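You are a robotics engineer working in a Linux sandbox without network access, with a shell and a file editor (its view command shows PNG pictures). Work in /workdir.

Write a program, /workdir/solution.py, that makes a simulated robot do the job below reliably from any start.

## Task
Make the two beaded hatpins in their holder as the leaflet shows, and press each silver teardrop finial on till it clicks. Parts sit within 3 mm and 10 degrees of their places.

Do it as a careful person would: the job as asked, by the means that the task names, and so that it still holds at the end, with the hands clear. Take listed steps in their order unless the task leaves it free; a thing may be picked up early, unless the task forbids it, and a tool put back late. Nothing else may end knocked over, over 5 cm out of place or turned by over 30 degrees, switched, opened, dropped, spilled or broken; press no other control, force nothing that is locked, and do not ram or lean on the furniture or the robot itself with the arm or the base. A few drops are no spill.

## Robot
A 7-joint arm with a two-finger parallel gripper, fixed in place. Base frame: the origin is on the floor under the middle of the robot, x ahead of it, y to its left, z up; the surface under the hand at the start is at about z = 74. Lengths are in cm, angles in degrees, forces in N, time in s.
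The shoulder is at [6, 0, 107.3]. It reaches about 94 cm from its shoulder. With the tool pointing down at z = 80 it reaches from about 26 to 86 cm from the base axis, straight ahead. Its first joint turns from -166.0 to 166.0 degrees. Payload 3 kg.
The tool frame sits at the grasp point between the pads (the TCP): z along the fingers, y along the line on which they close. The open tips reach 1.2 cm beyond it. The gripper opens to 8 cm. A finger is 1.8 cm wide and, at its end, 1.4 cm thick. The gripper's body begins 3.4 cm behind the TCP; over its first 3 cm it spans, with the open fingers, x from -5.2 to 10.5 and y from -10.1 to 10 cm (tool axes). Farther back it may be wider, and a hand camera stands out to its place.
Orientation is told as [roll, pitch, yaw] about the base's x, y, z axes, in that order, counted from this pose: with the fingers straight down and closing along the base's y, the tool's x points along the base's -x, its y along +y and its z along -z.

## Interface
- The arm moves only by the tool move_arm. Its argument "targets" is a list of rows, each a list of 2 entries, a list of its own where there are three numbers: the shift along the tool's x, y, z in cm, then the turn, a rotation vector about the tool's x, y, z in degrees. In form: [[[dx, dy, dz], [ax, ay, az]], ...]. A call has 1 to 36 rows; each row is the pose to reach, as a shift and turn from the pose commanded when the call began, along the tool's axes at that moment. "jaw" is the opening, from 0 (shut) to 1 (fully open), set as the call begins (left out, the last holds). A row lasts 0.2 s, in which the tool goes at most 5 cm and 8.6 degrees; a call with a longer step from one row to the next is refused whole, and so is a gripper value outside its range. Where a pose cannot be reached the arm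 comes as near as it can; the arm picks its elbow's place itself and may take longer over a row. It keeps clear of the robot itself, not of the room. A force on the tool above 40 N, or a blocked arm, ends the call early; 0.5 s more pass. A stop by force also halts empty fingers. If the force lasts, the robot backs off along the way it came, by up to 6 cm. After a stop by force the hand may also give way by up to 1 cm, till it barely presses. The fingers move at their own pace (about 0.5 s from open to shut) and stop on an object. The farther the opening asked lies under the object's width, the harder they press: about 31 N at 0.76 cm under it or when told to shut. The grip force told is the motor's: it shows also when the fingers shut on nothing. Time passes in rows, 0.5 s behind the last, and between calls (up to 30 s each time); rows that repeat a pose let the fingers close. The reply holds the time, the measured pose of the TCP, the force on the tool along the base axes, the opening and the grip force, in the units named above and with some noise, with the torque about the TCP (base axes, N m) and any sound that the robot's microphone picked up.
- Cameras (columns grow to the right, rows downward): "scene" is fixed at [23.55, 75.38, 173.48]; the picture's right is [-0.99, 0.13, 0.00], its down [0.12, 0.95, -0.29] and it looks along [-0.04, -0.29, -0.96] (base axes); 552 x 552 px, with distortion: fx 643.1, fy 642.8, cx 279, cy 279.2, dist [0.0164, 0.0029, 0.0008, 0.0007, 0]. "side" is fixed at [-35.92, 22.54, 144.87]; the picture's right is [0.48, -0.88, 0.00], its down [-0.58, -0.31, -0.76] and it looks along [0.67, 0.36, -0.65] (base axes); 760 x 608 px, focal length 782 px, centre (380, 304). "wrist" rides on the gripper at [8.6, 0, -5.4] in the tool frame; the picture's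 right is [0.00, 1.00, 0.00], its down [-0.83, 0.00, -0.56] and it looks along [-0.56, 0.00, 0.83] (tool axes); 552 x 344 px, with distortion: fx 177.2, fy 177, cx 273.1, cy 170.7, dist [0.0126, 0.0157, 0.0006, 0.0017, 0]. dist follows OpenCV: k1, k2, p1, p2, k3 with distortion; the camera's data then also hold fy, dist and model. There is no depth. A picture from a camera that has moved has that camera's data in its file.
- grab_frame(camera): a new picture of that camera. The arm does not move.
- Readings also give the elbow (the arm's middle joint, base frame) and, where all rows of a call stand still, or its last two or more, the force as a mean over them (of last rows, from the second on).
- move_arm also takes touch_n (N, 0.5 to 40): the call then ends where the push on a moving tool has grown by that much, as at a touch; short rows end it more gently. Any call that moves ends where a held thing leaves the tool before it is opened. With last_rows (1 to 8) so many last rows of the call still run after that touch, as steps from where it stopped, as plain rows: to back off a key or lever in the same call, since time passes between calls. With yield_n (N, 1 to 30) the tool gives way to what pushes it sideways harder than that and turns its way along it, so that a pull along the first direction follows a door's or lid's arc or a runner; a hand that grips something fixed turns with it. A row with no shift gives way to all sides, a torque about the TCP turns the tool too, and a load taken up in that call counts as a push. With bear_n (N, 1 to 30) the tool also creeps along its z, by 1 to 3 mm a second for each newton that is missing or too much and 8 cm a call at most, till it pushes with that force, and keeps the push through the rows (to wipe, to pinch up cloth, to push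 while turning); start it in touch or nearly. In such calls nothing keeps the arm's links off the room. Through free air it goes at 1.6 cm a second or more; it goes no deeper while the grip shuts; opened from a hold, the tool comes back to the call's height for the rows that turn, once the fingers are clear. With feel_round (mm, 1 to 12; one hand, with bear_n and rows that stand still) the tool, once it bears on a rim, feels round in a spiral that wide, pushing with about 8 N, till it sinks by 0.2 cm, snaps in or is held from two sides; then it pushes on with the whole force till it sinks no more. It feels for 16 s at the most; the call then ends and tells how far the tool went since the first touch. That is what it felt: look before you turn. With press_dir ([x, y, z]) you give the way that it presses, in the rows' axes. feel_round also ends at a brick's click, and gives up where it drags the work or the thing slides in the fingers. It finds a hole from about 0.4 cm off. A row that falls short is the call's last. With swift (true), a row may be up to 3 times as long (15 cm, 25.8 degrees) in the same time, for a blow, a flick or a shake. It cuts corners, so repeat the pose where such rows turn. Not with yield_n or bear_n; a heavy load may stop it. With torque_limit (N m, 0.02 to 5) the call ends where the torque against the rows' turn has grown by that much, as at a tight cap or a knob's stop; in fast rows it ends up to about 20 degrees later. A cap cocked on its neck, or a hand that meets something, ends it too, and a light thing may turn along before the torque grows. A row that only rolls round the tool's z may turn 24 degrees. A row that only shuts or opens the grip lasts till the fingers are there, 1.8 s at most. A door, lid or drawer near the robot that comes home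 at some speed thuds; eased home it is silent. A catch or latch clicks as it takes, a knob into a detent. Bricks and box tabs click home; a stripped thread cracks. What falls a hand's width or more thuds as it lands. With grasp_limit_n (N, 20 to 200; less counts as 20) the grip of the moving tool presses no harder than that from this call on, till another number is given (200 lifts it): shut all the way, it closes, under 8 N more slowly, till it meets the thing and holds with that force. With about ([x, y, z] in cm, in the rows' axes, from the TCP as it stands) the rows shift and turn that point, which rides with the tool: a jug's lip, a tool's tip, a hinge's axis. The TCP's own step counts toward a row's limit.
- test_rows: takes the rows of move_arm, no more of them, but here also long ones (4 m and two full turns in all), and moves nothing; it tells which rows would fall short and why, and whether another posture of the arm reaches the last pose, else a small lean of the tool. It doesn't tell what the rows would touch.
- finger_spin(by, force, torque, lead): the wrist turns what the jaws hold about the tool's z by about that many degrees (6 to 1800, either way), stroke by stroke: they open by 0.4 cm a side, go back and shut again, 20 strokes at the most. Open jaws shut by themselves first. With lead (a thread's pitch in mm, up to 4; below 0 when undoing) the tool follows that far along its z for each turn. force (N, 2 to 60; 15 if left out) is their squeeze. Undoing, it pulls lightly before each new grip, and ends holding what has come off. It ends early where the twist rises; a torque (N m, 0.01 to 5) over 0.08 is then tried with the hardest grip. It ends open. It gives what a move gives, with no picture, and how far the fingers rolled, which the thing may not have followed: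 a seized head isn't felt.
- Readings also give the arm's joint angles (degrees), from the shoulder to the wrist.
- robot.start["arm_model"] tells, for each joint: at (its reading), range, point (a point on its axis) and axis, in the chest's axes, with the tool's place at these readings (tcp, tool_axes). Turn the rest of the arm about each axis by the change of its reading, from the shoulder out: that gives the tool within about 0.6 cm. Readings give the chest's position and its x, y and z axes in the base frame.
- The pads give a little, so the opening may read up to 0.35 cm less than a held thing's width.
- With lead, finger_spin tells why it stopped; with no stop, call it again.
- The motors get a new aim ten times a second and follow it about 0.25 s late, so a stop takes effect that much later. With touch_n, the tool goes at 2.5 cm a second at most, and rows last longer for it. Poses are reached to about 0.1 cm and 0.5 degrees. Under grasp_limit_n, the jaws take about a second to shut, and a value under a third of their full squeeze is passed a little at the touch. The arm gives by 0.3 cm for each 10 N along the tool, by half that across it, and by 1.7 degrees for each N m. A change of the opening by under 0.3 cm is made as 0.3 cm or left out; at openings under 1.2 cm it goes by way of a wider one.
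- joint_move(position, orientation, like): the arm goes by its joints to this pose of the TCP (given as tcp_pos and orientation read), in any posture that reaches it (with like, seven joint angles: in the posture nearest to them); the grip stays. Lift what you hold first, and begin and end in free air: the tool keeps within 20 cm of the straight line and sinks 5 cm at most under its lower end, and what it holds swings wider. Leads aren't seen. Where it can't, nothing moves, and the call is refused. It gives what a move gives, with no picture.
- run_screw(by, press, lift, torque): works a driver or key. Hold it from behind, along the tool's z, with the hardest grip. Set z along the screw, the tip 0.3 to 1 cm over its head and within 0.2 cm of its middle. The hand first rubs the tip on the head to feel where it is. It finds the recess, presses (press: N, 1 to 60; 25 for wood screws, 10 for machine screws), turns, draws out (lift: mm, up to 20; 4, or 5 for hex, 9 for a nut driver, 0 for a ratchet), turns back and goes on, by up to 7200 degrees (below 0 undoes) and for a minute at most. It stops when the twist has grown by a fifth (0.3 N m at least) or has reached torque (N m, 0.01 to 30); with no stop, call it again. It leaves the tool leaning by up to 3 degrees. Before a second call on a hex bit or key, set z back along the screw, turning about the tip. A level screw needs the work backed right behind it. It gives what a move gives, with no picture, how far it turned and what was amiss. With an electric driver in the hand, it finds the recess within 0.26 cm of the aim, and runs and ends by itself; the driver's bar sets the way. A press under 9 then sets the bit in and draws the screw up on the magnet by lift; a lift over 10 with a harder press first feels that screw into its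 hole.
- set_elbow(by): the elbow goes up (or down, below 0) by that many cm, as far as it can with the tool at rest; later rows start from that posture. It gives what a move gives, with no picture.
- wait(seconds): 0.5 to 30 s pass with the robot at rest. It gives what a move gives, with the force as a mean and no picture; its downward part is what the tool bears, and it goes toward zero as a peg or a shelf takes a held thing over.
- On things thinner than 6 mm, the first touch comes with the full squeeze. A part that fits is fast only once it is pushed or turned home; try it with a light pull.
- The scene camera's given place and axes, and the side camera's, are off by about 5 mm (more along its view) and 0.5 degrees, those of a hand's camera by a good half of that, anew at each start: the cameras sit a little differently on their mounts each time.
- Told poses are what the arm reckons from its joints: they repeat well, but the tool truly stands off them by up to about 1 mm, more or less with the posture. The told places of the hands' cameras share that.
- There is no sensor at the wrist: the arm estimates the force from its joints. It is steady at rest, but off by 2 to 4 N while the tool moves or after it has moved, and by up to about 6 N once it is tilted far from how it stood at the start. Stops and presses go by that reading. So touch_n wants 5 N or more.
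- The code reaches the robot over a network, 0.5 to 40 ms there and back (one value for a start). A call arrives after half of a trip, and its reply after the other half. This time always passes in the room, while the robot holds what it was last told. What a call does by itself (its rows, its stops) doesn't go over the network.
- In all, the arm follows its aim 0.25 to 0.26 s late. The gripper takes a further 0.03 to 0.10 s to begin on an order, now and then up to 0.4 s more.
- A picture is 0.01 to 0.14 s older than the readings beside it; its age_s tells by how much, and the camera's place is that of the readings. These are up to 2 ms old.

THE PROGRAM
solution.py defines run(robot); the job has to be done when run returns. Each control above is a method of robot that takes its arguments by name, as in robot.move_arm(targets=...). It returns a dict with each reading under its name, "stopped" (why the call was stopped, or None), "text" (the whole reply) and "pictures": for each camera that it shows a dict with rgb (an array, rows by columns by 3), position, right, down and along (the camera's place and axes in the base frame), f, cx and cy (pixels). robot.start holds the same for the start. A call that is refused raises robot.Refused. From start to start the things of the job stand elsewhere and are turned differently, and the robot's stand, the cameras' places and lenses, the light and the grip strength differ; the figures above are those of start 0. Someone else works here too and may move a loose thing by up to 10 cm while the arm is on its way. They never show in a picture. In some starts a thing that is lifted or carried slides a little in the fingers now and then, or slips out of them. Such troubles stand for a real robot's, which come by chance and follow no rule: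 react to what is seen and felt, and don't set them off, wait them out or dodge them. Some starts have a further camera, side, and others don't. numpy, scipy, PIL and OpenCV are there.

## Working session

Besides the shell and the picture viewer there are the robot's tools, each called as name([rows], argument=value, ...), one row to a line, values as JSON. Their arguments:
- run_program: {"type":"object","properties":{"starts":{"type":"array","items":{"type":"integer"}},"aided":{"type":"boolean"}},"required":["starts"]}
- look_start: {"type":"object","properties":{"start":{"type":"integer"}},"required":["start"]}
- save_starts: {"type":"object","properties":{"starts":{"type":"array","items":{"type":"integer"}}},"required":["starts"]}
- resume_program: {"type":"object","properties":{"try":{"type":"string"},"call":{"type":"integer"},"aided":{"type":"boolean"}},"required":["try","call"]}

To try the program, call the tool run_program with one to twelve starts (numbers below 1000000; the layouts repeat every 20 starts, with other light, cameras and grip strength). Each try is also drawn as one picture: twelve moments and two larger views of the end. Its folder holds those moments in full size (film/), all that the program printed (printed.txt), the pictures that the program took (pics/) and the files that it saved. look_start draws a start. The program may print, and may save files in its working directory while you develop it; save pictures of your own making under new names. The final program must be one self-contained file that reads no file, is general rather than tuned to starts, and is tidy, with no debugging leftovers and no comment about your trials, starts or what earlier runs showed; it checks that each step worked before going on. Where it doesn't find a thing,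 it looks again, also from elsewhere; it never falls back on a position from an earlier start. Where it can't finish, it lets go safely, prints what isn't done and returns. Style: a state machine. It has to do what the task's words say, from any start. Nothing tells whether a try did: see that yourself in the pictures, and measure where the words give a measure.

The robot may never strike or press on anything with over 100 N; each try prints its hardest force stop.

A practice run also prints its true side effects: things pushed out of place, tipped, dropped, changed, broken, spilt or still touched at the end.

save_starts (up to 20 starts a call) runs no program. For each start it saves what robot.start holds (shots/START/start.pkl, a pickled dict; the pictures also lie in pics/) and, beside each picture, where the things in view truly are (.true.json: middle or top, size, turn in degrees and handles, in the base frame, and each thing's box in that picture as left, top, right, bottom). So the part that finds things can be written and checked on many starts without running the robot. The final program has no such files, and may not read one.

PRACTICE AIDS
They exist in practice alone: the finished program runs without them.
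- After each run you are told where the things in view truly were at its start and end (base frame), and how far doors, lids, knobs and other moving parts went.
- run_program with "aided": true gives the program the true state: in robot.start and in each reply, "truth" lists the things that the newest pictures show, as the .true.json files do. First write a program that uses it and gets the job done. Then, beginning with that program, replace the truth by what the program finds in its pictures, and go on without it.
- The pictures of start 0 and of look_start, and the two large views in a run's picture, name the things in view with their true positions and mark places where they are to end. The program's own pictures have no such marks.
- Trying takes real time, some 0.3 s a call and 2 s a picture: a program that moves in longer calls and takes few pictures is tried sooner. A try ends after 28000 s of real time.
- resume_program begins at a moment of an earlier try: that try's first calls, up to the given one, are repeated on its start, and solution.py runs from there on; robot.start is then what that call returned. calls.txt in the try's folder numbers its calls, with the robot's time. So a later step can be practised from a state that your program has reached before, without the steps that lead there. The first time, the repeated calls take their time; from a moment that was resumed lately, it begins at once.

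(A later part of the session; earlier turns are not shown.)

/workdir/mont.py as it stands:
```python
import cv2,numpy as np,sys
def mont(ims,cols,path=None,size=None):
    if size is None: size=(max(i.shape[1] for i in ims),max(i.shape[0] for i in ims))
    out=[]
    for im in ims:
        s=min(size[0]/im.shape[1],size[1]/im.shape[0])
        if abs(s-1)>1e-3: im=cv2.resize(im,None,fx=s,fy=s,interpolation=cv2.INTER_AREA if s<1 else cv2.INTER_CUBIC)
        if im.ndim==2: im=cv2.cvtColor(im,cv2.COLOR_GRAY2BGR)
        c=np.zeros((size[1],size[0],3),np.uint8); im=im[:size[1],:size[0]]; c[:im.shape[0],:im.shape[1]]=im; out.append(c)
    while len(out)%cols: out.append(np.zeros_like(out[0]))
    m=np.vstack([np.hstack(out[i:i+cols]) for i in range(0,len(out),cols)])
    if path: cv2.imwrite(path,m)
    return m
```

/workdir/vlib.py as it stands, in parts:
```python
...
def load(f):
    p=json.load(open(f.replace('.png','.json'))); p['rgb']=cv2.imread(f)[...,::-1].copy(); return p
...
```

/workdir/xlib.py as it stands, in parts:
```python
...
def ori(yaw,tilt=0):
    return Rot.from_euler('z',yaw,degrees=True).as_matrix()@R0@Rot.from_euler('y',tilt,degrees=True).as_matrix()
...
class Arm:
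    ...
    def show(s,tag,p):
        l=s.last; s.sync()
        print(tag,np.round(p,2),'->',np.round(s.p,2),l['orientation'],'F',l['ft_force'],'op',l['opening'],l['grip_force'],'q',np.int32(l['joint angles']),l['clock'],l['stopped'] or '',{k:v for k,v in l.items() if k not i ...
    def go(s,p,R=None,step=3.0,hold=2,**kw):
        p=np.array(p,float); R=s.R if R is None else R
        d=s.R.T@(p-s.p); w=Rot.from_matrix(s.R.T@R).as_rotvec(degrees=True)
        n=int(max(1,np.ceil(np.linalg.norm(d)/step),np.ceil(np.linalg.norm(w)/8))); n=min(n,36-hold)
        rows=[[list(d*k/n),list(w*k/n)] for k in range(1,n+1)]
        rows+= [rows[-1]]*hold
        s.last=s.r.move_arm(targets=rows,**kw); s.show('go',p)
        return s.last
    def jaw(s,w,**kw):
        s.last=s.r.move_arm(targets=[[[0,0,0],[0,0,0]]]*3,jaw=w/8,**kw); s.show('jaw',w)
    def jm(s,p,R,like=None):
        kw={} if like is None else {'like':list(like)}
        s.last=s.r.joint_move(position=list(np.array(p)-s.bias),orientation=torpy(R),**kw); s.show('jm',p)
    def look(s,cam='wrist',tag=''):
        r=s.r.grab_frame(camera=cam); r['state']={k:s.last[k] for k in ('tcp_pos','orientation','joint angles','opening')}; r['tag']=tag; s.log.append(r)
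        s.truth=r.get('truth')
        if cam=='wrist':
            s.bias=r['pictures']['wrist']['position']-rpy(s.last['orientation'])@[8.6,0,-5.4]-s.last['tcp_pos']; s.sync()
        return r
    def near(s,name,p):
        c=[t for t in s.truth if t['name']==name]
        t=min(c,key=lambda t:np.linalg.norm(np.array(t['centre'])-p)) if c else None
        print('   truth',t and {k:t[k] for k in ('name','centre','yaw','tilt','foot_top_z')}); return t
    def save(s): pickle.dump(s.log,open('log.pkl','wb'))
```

run_program(starts=[0], aided=true)

```text
start 0: the program ran to its end; ended at 132 s after 107 calls; force stops 0; side effects: none; picture: runs/006_start0/film.png
truly, at the start (base frame, cm): hatpin middle [41.5, 53.3, 80.8], turned 119.0 degrees; fluted bead middle [24.4, 49.8, 74.4], turned 83.0 degrees; faceted bead middle [29.2, 45.9, 75.0], turned -8.0 degrees; glass pearl middle [14.8, 66.1, 74.7], turned -19.0 degrees; barrel bead middle [25.8, 39.8, 74.8], turned 153.0 degrees; hatpin middle [46.4, 56.0, 80.8], turned 119.0 degrees; barrel bead middle [0.0, 72.2, 74.8], turned -6.0 degrees; fluted bead middle [8.1, 42.0, 74.4], turned 149.0 degrees; faceted bead middle [1.9, 60.4, 75.8], turned -19.0 degrees; glass pearl middle [19.1, 48.7, 74.7], turned -90.0 degrees; teardrop finial middle [52.4, 47.3, 75.4], turned 9.0 degrees; teardrop finial middle [24.9, 66.1, 74.6], turned -176.0 degrees; hatpin holder middle [24.5, 58.5, 76.8], turned 0.0 degrees; bead board middle [4.5, 57.0, 74.6], turned 0.0 degrees; spare green bead middle [-0.5, 56.5, 75.8], turned 90.0 degrees; pin board middle [45.7, 51.8, 75.8], turned 29.0 degrees
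truly, at the end (base frame, cm): hatpin middle [20.8, 58.5, 81.4], turned 90.0 degrees; fluted bead middle [20.8, 58.5, 80.9], turned 82.0 degrees; faceted bead middle [20.9, 58.5, 82.4], turned -9.0 degrees; glass pearl middle [14.8, 66.1, 74.7], turned -19.0 degrees; barrel bead middle [20.8, 58.5, 85.6], turned 154.0 degrees; hatpin middle [28.1, 58.5, 81.4], turned 90.0 degrees; barrel bead middle [0.0, 72.2, 74.8], turned -6.0 degrees; fluted bead middle [8.1, 42.0, 74.4], turned 149.0 degrees; faceted bead middle [1.9, 60.4, 75.8], turned -19.0 degrees; glass pearl middle [20.9, 58.5, 84.1], turned -86.0 degrees; teardrop finial middle [52.4, 47.2, 75.4], turned 99.0 degrees; teardrop finial middle [24.9, 66.1, 74.6], turned -176.0 degrees; hatpin holder middle [24.5, 58.5, 76.8], turned 0.0 degrees; bead board middle [4.5, 57.0, 74.6], turned 0.0 degrees; hatpin leaflet middle [23.9, 81.1, 87.3], turned -2.0 degrees; spare green bead middle [-0.5, 56.5, 75.8], turned 90.0 degrees
-2  44 -12] 111.0  {'mean force': [0.12, 0.42, 0.33]}
go [25.8 39.8 92. ] -> [25.76 39.76 91.92] [0.0, 0.0, 89.8] F [-0.7, 2.3, 0.9] op 2.57 0.1 q [ 61  -2   2 147   0  35 -26] 113.3  {'mean force': [-0.43, 1.72, 0.69]}
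go [25.8 39.8 77.5] -> [25.76 39.79 77.55] [0.0, -0.1, 89.8] F [-0.4, 0.5, 1.4] op 2.57 0.0 q [ 63  20   0 146   0  12 -26] 115.2  {'mean force': [0.25, 0.52, 1.12]}
   truth {'name': 'barrel bead', 'centre': [25.8, 39.8, 74.8], 'yaw': 153.0, 'tilt': 0, 'foot_top_z': [74.0, 75.6]}
go [25.8 39.8 75.4] -> [25.77 39.8  75.43] [0.0, 0.0, 90.3] F [-0.1, 1.8, 1.7] op 2.57 0.0 q [ 63  24   0 145   0  10 -26] 117.8  {'mean force': [0.02, 1.66, 1.74]}
jaw 0 -> [25.75 39.82 75.4 ] [0.0, 0.0, 90.3] F [0.0, 1.9, 1.7] op 1.25 30.5 q [ 63  24   0 145   0  10 -26] 119.2  {'mean force': [0.0, 1.75, 1.68]}
   truth {'name': 'barrel bead', 'centre': [25.8, 39.8, 74.8], 'yaw': 154.0, 'tilt': 0, 'foot_top_z': [74.0, 75.6]}
go [25.8 39.8 92. ] -> [25.84 39.82 91.99] [0.0, 0.3, 89.8] F [-0.3, 0.9, -0.4] op 1.25 31.1 q [ 61  -2   2 147   0  35 -26] 121.3  {'mean force': [-0.25, 0.55, -0.5]}
go [20.85 58.55 89.5 ] -> [20.78 58.56 89.53] [-0.1, -0.1, 90.1] F [0.4, -1.0, 0.6] op 1.25 31.2 q [ 71  22   4 115  -2  41 -12] 123.7  {'mean force': [0.21, -0.31, 0.5]}
   truth {'name': 'barrel bead', 'centre': [20.8, 58.5, 88.9], 'yaw': 154.0, 'tilt': 0, 'foot_top_z': [88.1, 89.7]}
   truth {'name': 'hatpin', 'centre': [20.8, 58.5, 81.4], 'yaw': 90.0, 'tilt': 0, 'foot_top_z': [75.8, 87.1]}
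go [20.74 58.49 88.9 ] -> [20.78 58.48 88.91] [-0.1, 0.0, 90.1] F [0.8, 0.0, 0.4] op 1.25 30.9 q [ 71  23   4 115  -3  41 -12] 124.8  {'mean force': [0.73, 0.21, 0.73]}
go [20.74 58.49 86.2 ] -> [20.73 58.49 86.23] [0.4, -0.1, 90.1] F [0.8, 0.2, 0.8] op 1.25 31.2 q [ 70  26   5 115  -3  38 -12] 129.6  {'mean force': [0.87, 0.1, 0.77]}
   truth {'name': 'barrel bead', 'centre': [20.8, 58.5, 85.6], 'yaw': 154.0, 'tilt': 0, 'foot_top_z': [84.8, 86.4]}
jaw 2.4 -> [20.74 58.49 86.22] [0.4, -0.1, 90.1] F [0.9, 0.1, 0.8] op 2.46 0.1 q [ 70  26   5 115  -3  38 -12] 130.8  {'mean force': [0.87, 0.13, 0.79]}
   truth {'name': 'barrel bead', 'centre': [20.8, 58.5, 85.6], 'yaw': 154.0, 'tilt': 0, 'foot_top_z': [84.8, 86.4]}
   truth {'name': 'hatpin', 'centre': [20.8, 58.5, 81.4], 'yaw': 90.0, 'tilt': 0, 'foot_top_z': [75.8, 87.1]}
go [20.74 58.49 92.  ] -> [20.78 58.51 92.03] [-0.1, 0.0, 89.6] F [-0.8, 0.3, 0.6] op 2.46 0.0 q [ 70  20   5 115  -2  44 -11] 132.1  {'mean force': [-0.64, 0.12, 0.28]}
```

```bash
cd /workdir; head -64 runs/006_start0/printed.txt | sed "s/{'mean force'[^}]*}//; s/'//g; s/ q \[[^]]*\]//" | cut -c1-190 | awk 'NR<=22 || NR>=42'; python3 -c "
from mont import *
import pickle
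L=pickle.load(open('runs/006_start0/log.pkl','rb'))
print(len(L))
g=lambda i:(255*(L[i]['pictures']['wrist']['rgb'][60:,130:420,::-1]/255.)**0.7).astype(np.uint8)
mont([g(i) for i in [0,1,2,3,4,5,7,16,17,18,20,21,22,27,34,41]],4,'v/a.png',(464,454))
"
```

```text
jm [41.5 53.3 95. ] -> [41.54 53.33 94.98] [0.0, 0.1, 119.2] F [-0.3, 0.8, 1.1] op 8.0 0.0 3.9  
go [41.5 53.3 92. ] -> [41.46 53.25 92.03] [0.0, -0.2, 118.6] F [0.7, 0.1, -0.5] op 3.16 0.1 5.5  
go [41.5 53.3 88. ] -> [41.5  53.27 88.01] [0.2, 0.2, 119.1] F [0.4, 0.9, 0.5] op 3.16 0.1 6.8  
   truth {name: hatpin, centre: [41.5, 53.3, 80.8], yaw: 119.0, tilt: 2, foot_top_z: [75.2, 86.5]}
go [41.5 53.3 84.3] -> [41.53 53.36 84.28] [-0.1, -0.2, 119.1] F [0.0, 0.2, 1.6] op 3.16 0.1 9.3  
jaw 0 -> [41.56 53.3  84.23] [-0.1, -0.2, 119.1] F [0.0, 0.2, 1.7] op 0.23 31.4 10.7  
   truth {name: hatpin, centre: [41.5, 53.3, 80.9], yaw: 119.0, tilt: 1, foot_top_z: [75.2, 86.5]}
go [41.5 53.3 88. ] -> [41.51 53.27 88.01] [-0.1, -0.2, 119.1] F [-0.5, 0.7, -1.3] op 0.23 31.0 13.1  
go [41.5 53.3 92. ] -> [41.45 53.33 91.98] [0.1, 0.1, 119.2] F [1.9, -0.2, -0.6] op 0.23 31.2 14.5  
go [20.85 58.55 92.  ] -> [20.86 58.71 91.94] [-0.2, 0.0, 89.5] F [2.3, 0.2, -0.5] op 0.23 31.1 17.0  
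   truth {name: hatpin, centre: [20.9, 58.8, 88.6], yaw: 89.0, tilt: 1, foot_top_z: [82.9, 94.3]}
off [ 0.05610299  0.10049195 -3.3900329 ]
go [20.79 58.45 89.3 ] -> [20.78 58.42 89.3 ] [-0.2, 0.0, 90.1] F [0.1, -0.4, 0.1] op 0.23 31.0 18.2  
   truth {name: hatpin, centre: [20.8, 58.5, 85.9], yaw: 90.0, tilt: 1, foot_top_z: [80.2, 91.5]}
go [20.79 58.45 84.  ] -> [20.84 58.46 84.83] [0.3, 0.0, 90.1] F [1.3, 0.6, 1.4] op 0.23 31.1 23.9 stopped in row 26: the force on the tool changed by as much as was asked; the commanded pos
   truth {name: hatpin, centre: [20.9, 58.5, 81.5], yaw: 90.0, tilt: 1, foot_top_z: [75.8, 87.1]}
jaw 2 -> [20.83 58.43 84.83] [0.3, 0.0, 90.1] F [1.1, 0.8, 0.8] op 2.03 0.2 25.2  
   truth {name: hatpin, centre: [20.8, 58.5, 81.4], yaw: 90.0, tilt: 0, foot_top_z: [75.8, 87.1]}
go [20.79 58.45 92.  ] -> [20.73 58.43 91.98] [-0.1, 0.0, 90.0] F [1.2, 0.4, -0.3] op 2.03 0.1 26.8  
   truth {name: hatpin, centre: [20.8, 58.5, 81.4], yaw: 90.0, tilt: 0, foot_top_z: [75.8, 87.1]}
go [46.4 56.  92. ] -> [46.4  55.98 92.04] [0.0, 0.1, 118.9] F [-0.8, 1.1, -1.2] op 3.24 0.1 29.6  
go [46.4 56.  88. ] -> [46.4  56.04 87.97] [-0.1, 0.1, 118.9] F [-0.3, 1.1, 1.7] op 3.24 0.0 30.9  
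   truth {name: fluted bead, centre: [24.4, 49.8, 74.4], yaw: 83.0, tilt: 0, foot_top_z: [74.0, 74.9]}
go [24.4 49.8 75.4] -> [24.42 49.78 75.43] [0.2, -0.1, 89.9] F [0.8, 0.7, 0.3] op 2.73 0.0 56.5  
jaw 0 -> [24.43 49.78 75.46] [0.2, -0.1, 90.4] F [1.0, 0.9, 0.3] op 1.36 30.3 57.9  
   truth {name: fluted bead, centre: [24.4, 49.8, 74.5], yaw: 82.0, tilt: 0, foot_top_z: [74.0, 74.9]}
go [24.4 49.8 92. ] -> [24.34 49.84 92.01] [0.1, 0.1, 89.9] F [0.2, -0.1, -0.8] op 1.36 30.6 60.0  
go [20.85 58.55 89.5 ] -> [20.84 58.61 89.46] [0.1, 0.1, 89.9] F [0.2, -0.4, -0.7] op 1.36 30.9 61.8  
   truth {name: fluted bead, centre: [20.9, 58.6, 88.4], yaw: 82.0, tilt: 0, foot_top_z: [87.9, 88.8]}
   truth {name: hatpin, centre: [20.8, 58.5, 81.4], yaw: 90.0, tilt: 0, foot_top_z: [75.8, 87.1]}
go [20.72 58.42 88.9 ] -> [20.76 58.38 88.92] [0.1, 0.1, 89.9] F [1.3, 0.4, 1.0] op 1.36 30.8 63.0  
go [20.72 58.42 86.2 ] -> [20.77 58.47 86.26] [-0.3, -0.2, 89.9] F [0.3, 0.2, 0.6] op 1.36 30.6 67.7  
   truth {name: fluted bead, centre: [20.8, 58.5, 85.2], yaw: 82.0, tilt: 0, foot_top_z: [84.7, 85.7]}
jaw 2.5 -> [20.75 58.47 86.26] [-0.3, -0.2, 89.9] F [0.3, 0.3, 0.8] op 2.46 0.0 68.9  
   truth {name: fluted bead, centre: [20.8, 58.5, 80.9], yaw: 82.0, tilt: 0, foot_top_z: [80.5, 81.4]}
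   truth {name: hatpin, centre: [20.8, 58.5, 81.4], yaw: 90.0, tilt: 0, foot_top_z: [75.8, 87.1]}
go [20.72 58.42 92.  ] -> [20.73 58.38 91.94] [-0.2, 0.2, 90.4] F [-1.0, 0.7, -0.8] op 2.46 0.1 70.2  
go [29.2 45.9 92. ] -> [29.09 45.86 91.97] [0.3, 0.0, 89.9] F [-0.7, 1.2, -0.9] op 3.35 0.1 72.4  
go [29.2 45.9 77.5] -> [29.28 45.93 77.5 ] [-0.2, -0.2, 89.9] F [0.4, 1.3, 0.4] op 3.35 0.0 74.3  
   truth {name: faceted bead, centre: [29.2, 45.9, 75.0], yaw: -8.0, tilt: 0, foot_top_z: [74.0, 76.0]}
go [29.2 45.9 75.4] -> [29.16 45.97 75.39] [-0.1, -0.2, 89.9] F [0.7, 0.6, 1.1] op 3.35 0.1 76.9  
jaw 0 -> [29.18 45.98 75.39] [-0.1, 0.3, 89.9] F [1.0, 1.3, 0.9] op 2.07 30.8 78.2  
   truth {name: faceted bead, centre: [29.2, 45.9, 75.0], yaw: -8.0, tilt: 1, foot_top_z: [74.0, 76.0]}
go [29.2 45.9 92. ] -> [29.24 45.73 91.96] [0.2, 0.0, 89.8] F [0.9, -0.1, -1.2] op 2.07 31.0 80.4  
go [20.85 58.55 89.5 ] -> [20.76 58.57 89.59] [-0.2, -0.4, 90.3] F [1.1, 0.1, 0.5] op 2.07 31.3 82.5  
44
```

View /workdir/v/a.png

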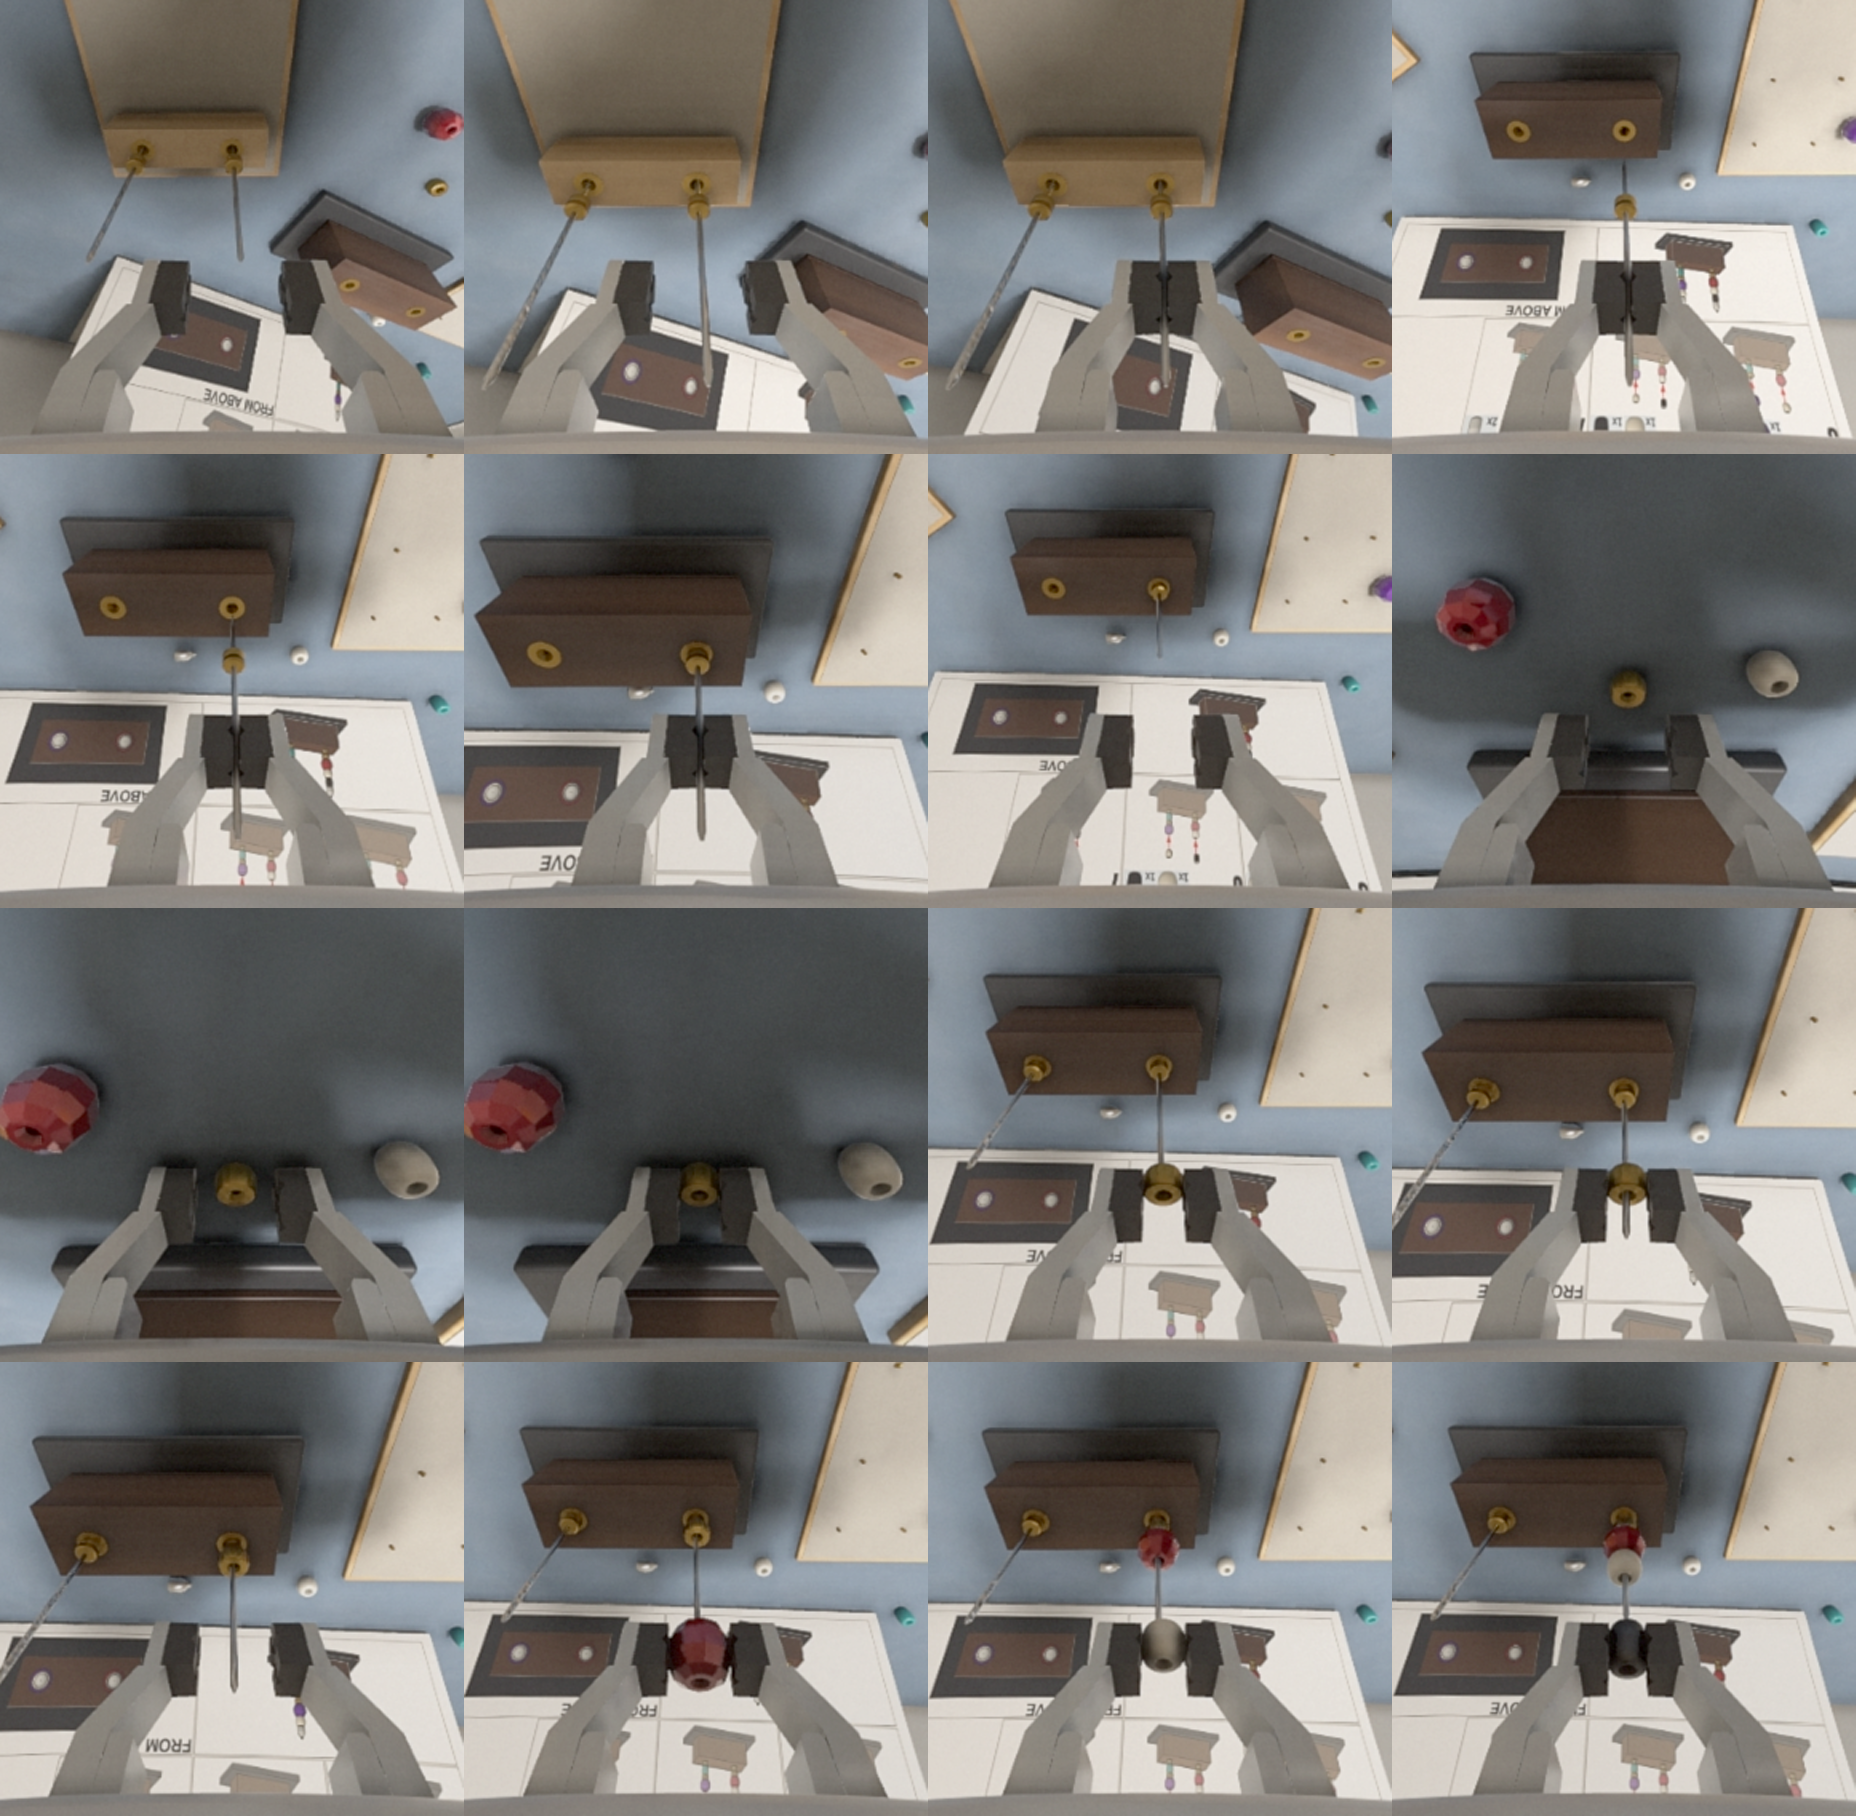

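```bash
cd /workdir; cat >> xlib.py <<'E'
def skew(a): return np.array([[0,-a[2],a[1]],[a[2],0,-a[0]],[-a[1],a[0],0]])
class Kin:
    def __init__(s,start):
        m=start['arm_model']; o=np.array(start['chest position'])
        s.q0=np.array(m['at']); s.lo,s.hi=np.array(m['range']).T
        s.pt=np.array(m['point'])+o; s.ax=np.array(m['axis']); s.ax/=np.linalg.norm(s.ax,axis=1)[:,None]
        s.tcp=np.array(m['tcp'])+o; s.R=np.array(m['tool_axes']).T; s.K=[skew(a) for a in s.ax]
    def fk(s,q):
        R=np.eye(3); t=np.zeros(3); P=[];A=[]
        for i,d in enumerate(np.radians(q-s.q0)):
            P.append(R@s.pt[i]+t); A.append(R@s.ax[i])
            Ri=np.eye(3)+np.sin(d)*s.K[i]+(1-np.cos(d))*s.K[i]@s.K[i]
            t=t+R@(s.pt[i]-Ri@s.pt[i]); R=R@Ri
        return R@s.tcp+t,R@s.R,np.array(P),np.array(A)
    def ik(s,p,R,q,n=60):
        q=np.array(q,float)
        for it in range(n):
            p1,R1,P,A=s.fk(q); e=np.r_[(p-p1)/30,Rot.from_matrix(R@R1.T).as_rotvec()]
            J=np.vstack([np.cross(A,p1-P).T/30,A.T]); Ji=J.T@np.linalg.inv(J@J.T+1e-3*np.eye(6))
            x=(2*q-s.lo-s.hi)/(s.hi-s.lo); g=-0.3*x**7; g[2]-=0.2*x[2]
            dq=Ji@e+(np.eye(7)-Ji@J)@g*(it<n-8)
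            q=np.clip(q+np.degrees(dq*min(1,0.4/np.abs(dq).max())),s.lo+3,s.hi-3)
        return q,np.linalg.norm(e),P
E
python3 -c "
from xlib import *
st=pickle.load(open('shots/0/start.pkl','rb')); k=Kin(st)
for p,t in [((20.9,58.5,88),-70),((52.4,47.3,76),20)]:
  p=np.array(p); az=np.degrees(np.arctan2(p[1],p[0]-6))
  for yaw in range(-30,330,30):
    o=[]
    for q5,q7 in [(0,az-yaw),(90,-90),(-90,0),(90,60),(-90,-150)]:
        q,e,P=k.ik(p,ori(yaw,t),[az,30,0,110,q5,50,(q7+225)%360-225])
        if e<2e-3 and not any(np.abs(q-x[0]).max()<20 for x in o): o.append((q,P[5]))
    print(t,yaw,[(np.int32(q).tolist(),int(w[2])) for q,w in o])
"; tail -3 runs/006_start0/calls.txt
```

```text
-70 -30 [([139, 76, -65, 89, 2, 78, 110], 98)]
-70 0 [([155, 77, -70, 116, 1, 38, 101], 96)]
-70 30 [([140, 68, -47, 108, 109, -27, -22], 87), ([159, 84, -66, 131, 38, -3, 62], 91)]
-70 60 [([100, 23, -21, 130, -154, 41, -184], 103)]
-70 90 [([79, 21, -6, 131, 156, 45, -166], 103)]
-70 120 [([47, 26, 18, 126, 108, 49, -154], 102), ([7, 71, 51, 110, -110, -23, 20], 87)]
-70 150 [([52, 34, 7, 111, 74, 70, -143], 101), ([6, 57, 59, 115, 34, 42, -124], 99)]
-70 180 [([55, 47, 4, 87, 51, 94, -140], 101)]
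-70 210 [([61, 67, 3, 49, 34, 122, -143], 101)]
-70 240 []
-70 270 []
-70 300 []
20 -30 [([42, 49, 0, 91, 25, 48, 53], 97)]
20 0 [([41, 53, 0, 82, 14, 60, 33], 97)]
20 30 [([44, 56, 0, 76, 4, 67, 11], 98)]
20 60 [([46, 56, 0, 75, -4, 67, -10], 98)]
20 90 [([49, 53, -1, 82, -13, 60, -32], 97)]
20 120 [([51, 49, -2, 91, -22, 48, -53], 97)]
20 150 [([52, 46, -5, 100, -29, 33, -76], 96)]
20 180 [([54, 44, -9, 106, -29, 17, -104], 94), ([39, 44, 5, 104, -49, 23, -92], 95)]
20 210 [([46, 44, -3, 110, -25, 6, -140], 93), ([33, 45, 9, 107, -50, 12, -122], 93)]
20 240 [([17, 49, 23, 107, -48, 11, -162], 92), ([80, 52, -34, 104, 77, 26, 111], 94)]
20 270 [([-7, 67, 52, 102, -65, 31, -193], 92), ([63, 46, -18, 103, 62, 29, 86], 95)]
20 300 [([48, 46, -5, 99, 41, 36, 70], 96)]
105 130.8 s move_arm
106 130.8 s grab_frame
107 132.1 s move_arm
```

```bash
cd /workdir; cat > solution.py <<'E'
import sys,os
sys.path.insert(0,'/workdir')
from xlib import *
def run(robot):
    a=Arm(robot); k=Kin(pickle.load(open('/workdir/shots/0/start.pkl','rb')))
    a.look()
    P=np.array([52.4,47.2,75.4]); yaw=9; R=ori(yaw,20); ax=np.array([np.cos(np.radians(yaw)),np.sin(np.radians(yaw)),0])
    base=P-ax*1.0
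    g=base+ax*1.15; g[2]=74.8+0.15+1.2*np.cos(np.radians(20))+0.9*np.sin(np.radians(20))
    a.jm([g[0],g[1],95],R,[41,53,0,82,14,60,33]); a.jaw(2.6)
    a.go(g+[0,0,3],R); a.look(); a.near('teardrop finial',P)
    a.go(g,R,step=0.3,touch_n=6); a.look()
    a.jaw(0); a.look(); a.near('teardrop finial',P)
    off=a.R.T@(base-a.p); print('base in tool',off)
    a.go([g[0],g[1],98],R); a.look()
    R=ori(120,-70); T=np.array([20.85,58.52,87.1])
    a.jm(T+[0,0,10]-R@off,R,[47,26,18,126,108,49,-154]); a.look(); a.near('teardrop finial',a.p)
    a.go(T+[0,0,5]-R@off,R); a.look(); t=a.near('teardrop finial',a.p)
    off=a.R.T@(np.array(t['centre'])-[0,0,1.0]-a.p); print('base in tool',off)
    a.go(T+[0,0,0.6]-R@off,R,step=0.5,touch_n=6); a.look(); a.near('teardrop finial',a.p)
    a.go(T+[0,0,-1.2]-R@off,R,step=0.1,touch_n=6); a.look(); a.near('teardrop finial',a.p)
    for i in range(4):
        r=a.go(a.p+[0,0,-0.25],R,step=0.1); a.look(); a.near('teardrop finial',a.p)
        if r['ft_force'][2]>22: break
    a.jaw(2.6); a.look(); a.near('teardrop finial',a.p)
    a.go(a.p+[0,0,5],R); a.look(); a.near('teardrop finial',a.p)
    a.go(a.p+[0,0,5],R)
    for i in range(6):
        a.last=robot.wait(seconds=1); a.show('wait',0)
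    a.save()
E
```

```text
(no output)
```

resume_program(try="006_start0", call=107, aided=true)

```text
start 0: the program ran to its end; ended at 177 s after 38 calls; force stops 0; side effects: none; picture: runs/007_start0/film.png
truly, at the start (base frame, cm): hatpin middle [41.5, 53.3, 80.8], turned 119.0 degrees; fluted bead middle [24.4, 49.8, 74.4], turned 83.0 degrees; faceted bead middle [29.2, 45.9, 75.0], turned -8.0 degrees; glass pearl middle [14.8, 66.1, 74.7], turned -19.0 degrees; barrel bead middle [25.8, 39.8, 74.8], turned 153.0 degrees; hatpin middle [46.4, 56.0, 80.8], turned 119.0 degrees; barrel bead middle [0.0, 72.2, 74.8], turned -6.0 degrees; fluted bead middle [8.1, 42.0, 74.4], turned 149.0 degrees; faceted bead middle [1.9, 60.4, 75.8], turned -19.0 degrees; glass pearl middle [19.1, 48.7, 74.7], turned -90.0 degrees; teardrop finial middle [52.4, 47.3, 75.4], turned 9.0 degrees; teardrop finial middle [24.9, 66.1, 74.6], turned -176.0 degrees; hatpin holder middle [24.5, 58.5, 76.8], turned 0.0 degrees; bead board middle [4.5, 57.0, 74.6], turned 0.0 degrees; spare green bead middle [-0.5, 56.5, 75.8], turned 90.0 degrees; pin board middle [45.7, 51.8, 75.8], turned 29.0 degrees
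truly, at the end (base frame, cm): hatpin middle [20.9, 58.5, 81.4], turned 90.0 degrees; fluted bead middle [20.8, 58.5, 80.9], turned 82.0 degrees; faceted bead middle [20.9, 58.5, 82.4], turned -9.0 degrees; glass pearl middle [14.8, 66.1, 74.7], turned -19.0 degrees; barrel bead middle [20.8, 58.6, 85.6], turned 154.0 degrees; hatpin middle [28.1, 58.5, 81.4], turned 90.0 degrees; barrel bead middle [0.0, 72.2, 74.8], turned -6.0 degrees; fluted bead middle [8.1, 42.0, 74.4], turned 149.0 degrees; faceted bead middle [1.9, 60.4, 75.8], turned -19.0 degrees; glass pearl middle [20.9, 58.5, 84.1], turned -86.0 degrees; teardrop finial middle [20.9, 58.5, 87.6], turned -76.0 degrees; teardrop finial middle [24.9, 66.1, 74.6], turned -176.0 degrees; hatpin holder middle [24.5, 58.5, 76.8], turned 0.0 degrees; hatpin leaflet middle [23.9, 81.1, 87.3], turned -2.0 degrees; bead board middle [4.5, 57.0, 74.6], turned 0.0 degrees; spare green bead middle [-0.5, 56.5, 75.8], turned 90.0 degrees
 160.2  {'mean force': [1.13, 2.77, 11.16]}
   truth {'name': 'teardrop finial', 'centre': [20.9, 58.5, 87.5], 'yaw': -64.0, 'tilt': 1, 'foot_top_z': [86.5, 88.5]}
go [21.32 57.77 87.52] -> [21.36 57.84 87.66] [-0.7, -70.2, 120.5] F [1.1, 0.8, 15.7] op 1.05 31.1 q [  40   27   25  126  107   48 -156] 161.8  {'mean force': [1.12, 0.67, 15.56]}
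   truth {'name': 'teardrop finial', 'centre': [20.9, 58.6, 87.5], 'yaw': -71.0, 'tilt': 2, 'foot_top_z': [86.5, 88.5]}
go [21.33 57.87 87.39] -> [21.32 57.91 87.44] [0.1, -70.2, 119.8] F [1.1, 1.5, 18.4] op 1.05 30.2 q [  40   28   25  126  107   48 -156] 163.3  {'mean force': [0.99, 1.29, 18.4]}
   truth {'name': 'teardrop finial', 'centre': [20.9, 58.7, 87.5], 'yaw': -75.0, 'tilt': 2, 'foot_top_z': [86.5, 88.5]}
jaw 2.6 -> [21.35 57.89 87.46] [0.0, -70.2, 119.8] F [0.2, 1.8, 0.8] op 2.57 0.0 q [  40   28   25  126  107   48 -156] 165.3  {'mean force': [0.36, 1.8, 0.89]}
   truth {'name': 'teardrop finial', 'centre': [20.9, 58.5, 87.6], 'yaw': -76.0, 'tilt': 0, 'foot_top_z': [86.6, 88.5]}
go [21.36 57.91 92.45] -> [21.23 57.72 91.78] [0.8, -69.1, 119.2] F [1.2, 0.5, -1.3] op 2.57 0.1 q [  39   21   26  128  105   47 -150] 166.6  {'mean force': [1.28, 1.18, -1.18]}
   truth {'name': 'teardrop finial', 'centre': [20.9, 58.5, 87.6], 'yaw': -76.0, 'tilt': 0, 'foot_top_z': [86.6, 88.5]}
go [21.23 57.71 96.78] -> [21.29 57.76 96.78] [0.2, -70.1, 119.7] F [1.2, 2.0, -2.3] op 2.57 0.1 q [  38   14   27  130  103   48 -144] 168.0  {'mean force': [1.02, 2.14, -1.89]}
wait 0 -> [21.29 57.76 96.77] [0.2, -70.1, 119.7] F [1.2, 1.9, -2.2] op 2.57 0.1 q [  38   14   27  130  103   48 -144] 169.5  {'mean force': [1.14, 1.94, -2.16]}
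wait 0 -> [21.29 57.76 96.77] [0.2, -70.1, 119.7] F [1.1, 1.9, -2.2] op 2.57 0.0 q [  38   14   27  130  103   48 -144] 171.1  {'mean force': [1.16, 1.94, -2.14]}
wait 0 -> [21.29 57.76 96.77] [0.2, -70.1, 119.7] F [1.1, 2.0, -2.1] op 2.57 0.1 q [  38   14   27  130  103   48 -144] 172.6  {'mean force': [1.16, 1.91, -2.12]}
wait 0 -> [21.29 57.76 96.77] [0.2, -70.1, 119.7] F [1.1, 1.9, -2.1] op 2.57 0.0 q [  38   14   27  130  103   48 -144] 174.1  {'mean force': [1.15, 1.9, -2.12]}
wait 0 -> [21.29 57.76 96.77] [0.2, -70.1, 119.7] F [1.2, 1.9, -2.2] op 2.57 0.1 q [  38   14   27  130  103   48 -144] 175.6  {'mean force': [1.15, 1.89, -2.14]}
wait 0 -> [21.29 57.76 96.77] [0.2, -70.1, 119.7] F [1.1, 1.9, -2.1] op 2.57 0.1 q [  38   14   27  130  103   48 -144] 177.2  {'mean force': [1.12, 1.92, -2.13]}
```

```bash
cd /workdir; head -27 runs/007_start0/printed.txt | sed "s/'mean force'[^]]*]//; s/'//g; s/ q \[[^]]*\]//;s/name: teardrop finial, //" | cut -c1-290 ; python3 -c "
from mont import *
import pickle
L=pickle.load(open('runs/007_start0/log.pkl','rb'))
print(len(L))
g=lambda i:(255*(L[i]['pictures']['wrist']['rgb'][60:,130:420,::-1]/255.)**0.7).astype(np.uint8)
mont([g(i) for i in [1,3,4,6,7,8,12,13]],4,'v/a.png',(464,454))
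"
```

```text
jm [52.55 47.22 95.  ] -> [52.59 47.21 95.01] [0.0, 20.1, 9.1] F [-0.6, 1.1, -0.7] op 2.46 0.0 134.1  
jaw 2.6 -> [52.56 47.24 95.01] [0.0, 20.1, 9.0] F [-0.2, 0.5, -0.4] op 2.46 0.1 135.2  {}
go [52.55 47.22 79.39] -> [52.57 47.21 79.38] [0.1, 20.1, 9.0] F [-0.2, 0.6, -0.4] op 2.46 0.1 137.3  {}
   truth {centre: [52.4, 47.2, 75.4], yaw: 99.0, tilt: 90, foot_top_z: [74.8, 76.0]}
go [52.55 47.22 76.39] -> [52.55 47.22 76.43] [-0.1, 19.7, 9.0] F [0.1, -0.4, 1.4] op 2.46 0.1 140.3  {}
jaw 0 -> [52.54 47.24 76.44] [-0.1, 19.7, 9.0] F [0.0, -0.5, 1.4] op 1.09 30.9 141.7  {}
   truth {centre: [52.4, 47.1, 75.4], yaw: 98.0, tilt: 90, foot_top_z: [74.8, 76.1]}
base in tool [ 0.72883271 -0.01763992  1.36251163]
go [52.55 47.22 98.  ] -> [52.61 47.21 97.94] [0.0, 20.1, 9.0] F [0.8, 1.0, -0.4] op 1.09 31.2 144.2  {}
jm [21.35 57.62 98.25] -> [21.29 57.61 98.28] [0.3, -70.2, 119.5] F [1.9, 3.6, 1.1] op 1.09 30.5 149.2  
   truth {centre: [20.9, 58.3, 98.0], yaw: -65.0, tilt: 1, foot_top_z: [97.0, 99.0]}
go [21.35 57.62 93.25] -> [21.43 57.62 93.21] [-0.2, -70.1, 120.5] F [1.8, 1.1, 0.3] op 1.09 30.7 150.6  {}
   truth {centre: [21.0, 58.4, 93.0], yaw: -64.0, tilt: 1, foot_top_z: [92.0, 94.0]}
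base in tool [ 0.88808921 -0.01957732  1.27330118]
go [21.28 57.74 88.97] -> [21.28 57.69 89.  ] [0.6, -69.7, 119.3] F [1.8, 1.7, 1.3] op 1.09 30.7 153.3  {}
   truth {centre: [20.8, 58.4, 88.7], yaw: -65.0, tilt: 1, foot_top_z: [87.7, 89.7]}
go [21.28 57.74 87.17] -> [21.27 57.73 87.79] [-0.9, -70.4, 120.7] F [0.2, 1.3, 1.5] op 1.09 31.2 157.1 stopped in row 16: the force on the tool changed by as much as was asked; the commanded pose now lies on the rows line, as far along as the tool got {stopped in row 16: "the force on the
   truth {centre: [20.8, 58.5, 87.6], yaw: -65.0, tilt: 0, foot_top_z: [86.6, 88.5]}
go [21.29 57.75 87.55] -> [21.3  57.79 87.79] [-0.7, -69.8, 120.6] F [1.5, 1.3, 7.3] op 1.09 31.3 158.7  {}
   truth {centre: [20.9, 58.5, 87.5], yaw: -65.0, tilt: 1, foot_top_z: [86.6, 88.5]}
go [21.31 57.78 87.54] -> [21.34 57.79 87.78] [0.5, -70.2, 120.1] F [1.3, 2.8, 11.1] op 1.09 30.4 160.2  {}
   truth {centre: [20.9, 58.5, 87.5], yaw: -64.0, tilt: 1, foot_top_z: [86.5, 88.5]}
go [21.32 57.77 87.52] -> [21.36 57.84 87.66] [-0.7, -70.2, 120.5] F [1.1, 0.8, 15.7] op 1.05 31.1 161.8  {}
   truth {centre: [20.9, 58.6, 87.5], yaw: -71.0, tilt: 2, foot_top_z: [86.5, 88.5]}
go [21.33 57.87 87.39] -> [21.32 57.91 87.44] [0.1, -70.2, 119.8] F [1.1, 1.5, 18.4] op 1.05 30.2 163.3  {}
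   truth {centre: [20.9, 58.7, 87.5], yaw: -75.0, tilt: 2, foot_top_z: [86.5, 88.5]}
jaw 2.6 -> [21.35 57.89 87.46] [0.0, -70.2, 119.8] F [0.2, 1.8, 0.8] op 2.57 0.0 165.3  {}
15
```

View /workdir/v/a.png

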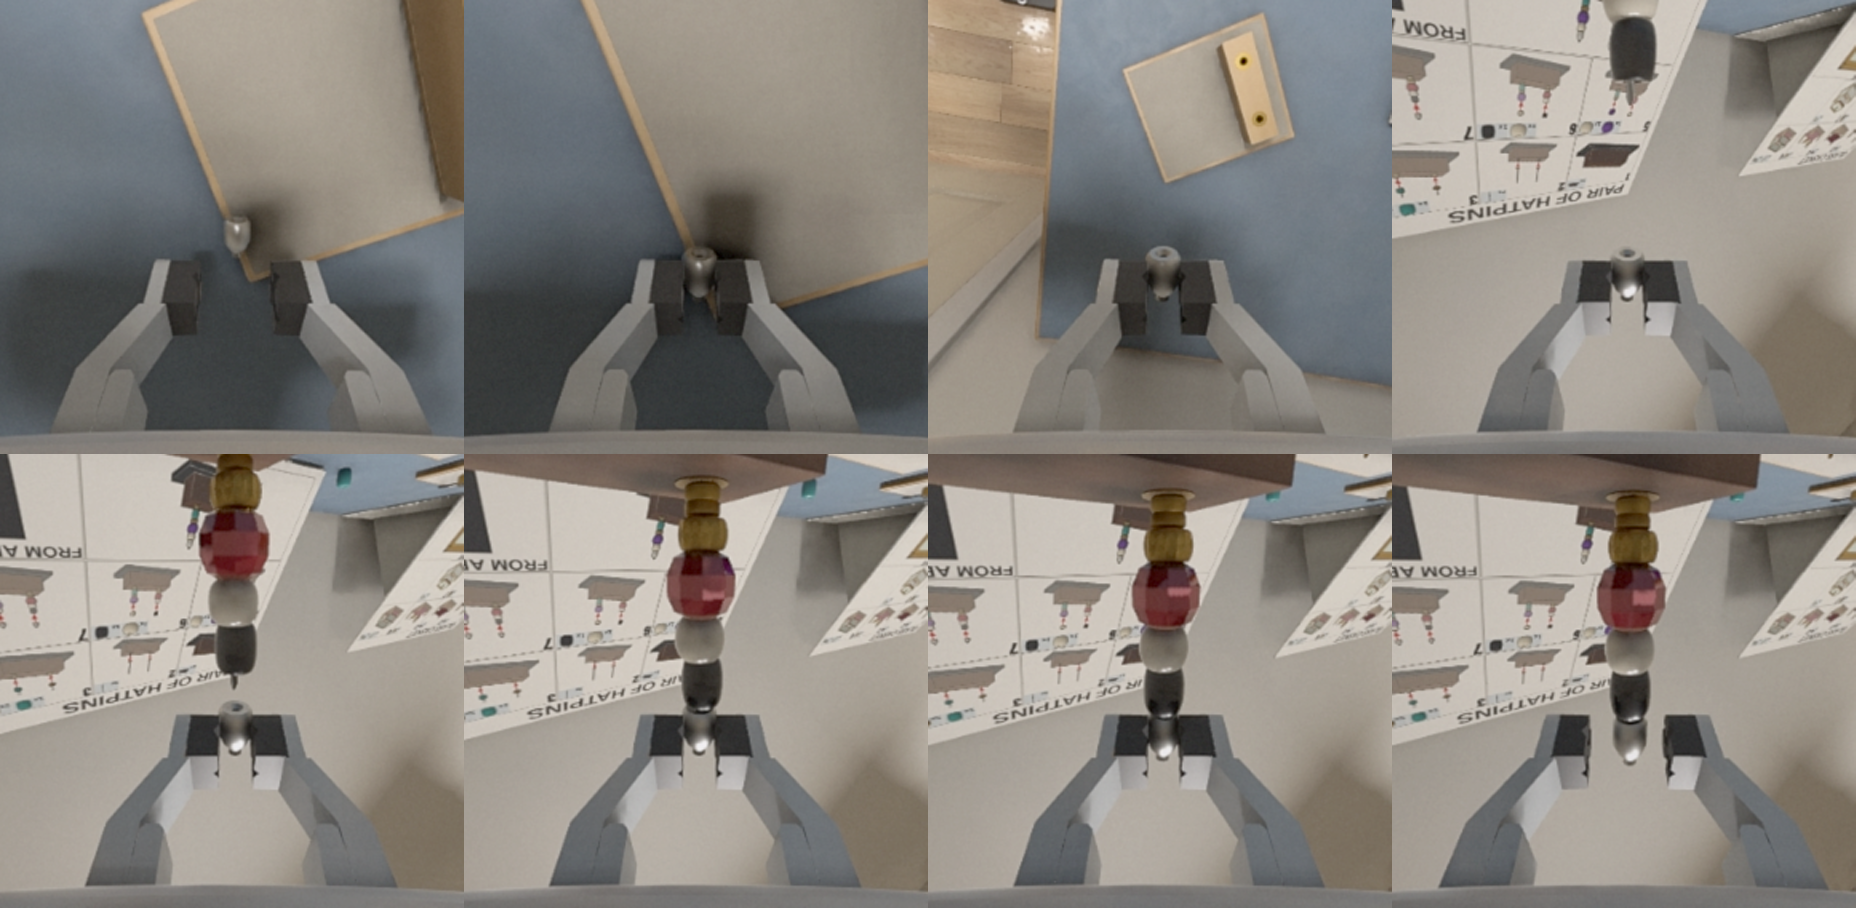

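```bash
cd /workdir; grep -n -i -E "click|sound|thud|heard" runs/00[67]_start0/printed.txt | cut -c1-700; grep -n "stopped in row 16" runs/007_start0/printed.txt | cut -c300-900;  cat runs/007_start0/calls.txt | sed -n '125,145p' | tr '\n' ';'
```

```text
topped in row 16': "the force on the tool changed by as much as was asked; the commanded pose now lies on the row's line, as far along as the tool got"}
125 157.1 s move_arm;126 157.1 s grab_frame;127 158.7 s move_arm;128 158.7 s grab_frame;129 160.2 s move_arm;130 160.2 s grab_frame;131 161.8 s move_arm;132 161.8 s grab_frame;133 163.3 s move_arm;134 163.4 s grab_frame;135 165.3 s move_arm;136 165.3 s grab_frame;137 166.6 s move_arm;138 166.7 s grab_frame;139 168.0 s move_arm;140 169.5 s wait;141 171.1 s wait;142 172.6 s wait;143 174.1 s wait;144 175.6 s wait;145 177.2 s wait;
```

```bash
cd /workdir; cat > solution.py <<'E'
import sys,os
sys.path.insert(0,'/workdir')
from xlib import *
def run(robot):
    a=Arm(robot)
    a.look()
    T=np.array([20.85,58.52,88.55]); R=ori(90)
    a.jm(T+[0,0,8],R,[70,20,0,115,0,44,-20]); a.jaw(0)
    a.go(T+[0,0,2.0],R); a.look()
    a.go(T+[0,0,0.6],R,step=0.1,touch_n=5); a.look(); a.near('teardrop finial',a.p)
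    for i in range(8):
        r=robot.move_arm(targets=[[[0,0,.06],[0,0,0]],[[0,0,.12],[0,0,0]]]+[[[0,0,.18],[0,0,0]]]*3); a.last=r; a.show('p',0); a.look(); a.near('teardrop finial',a.p)
        if r['ft_force'][2]>31: break
    print(r['text'])
    a.go(a.p+[0,0,3],R); a.look(); a.near('teardrop finial',a.p)
    a.save()
E
```

```text
(no output)
```

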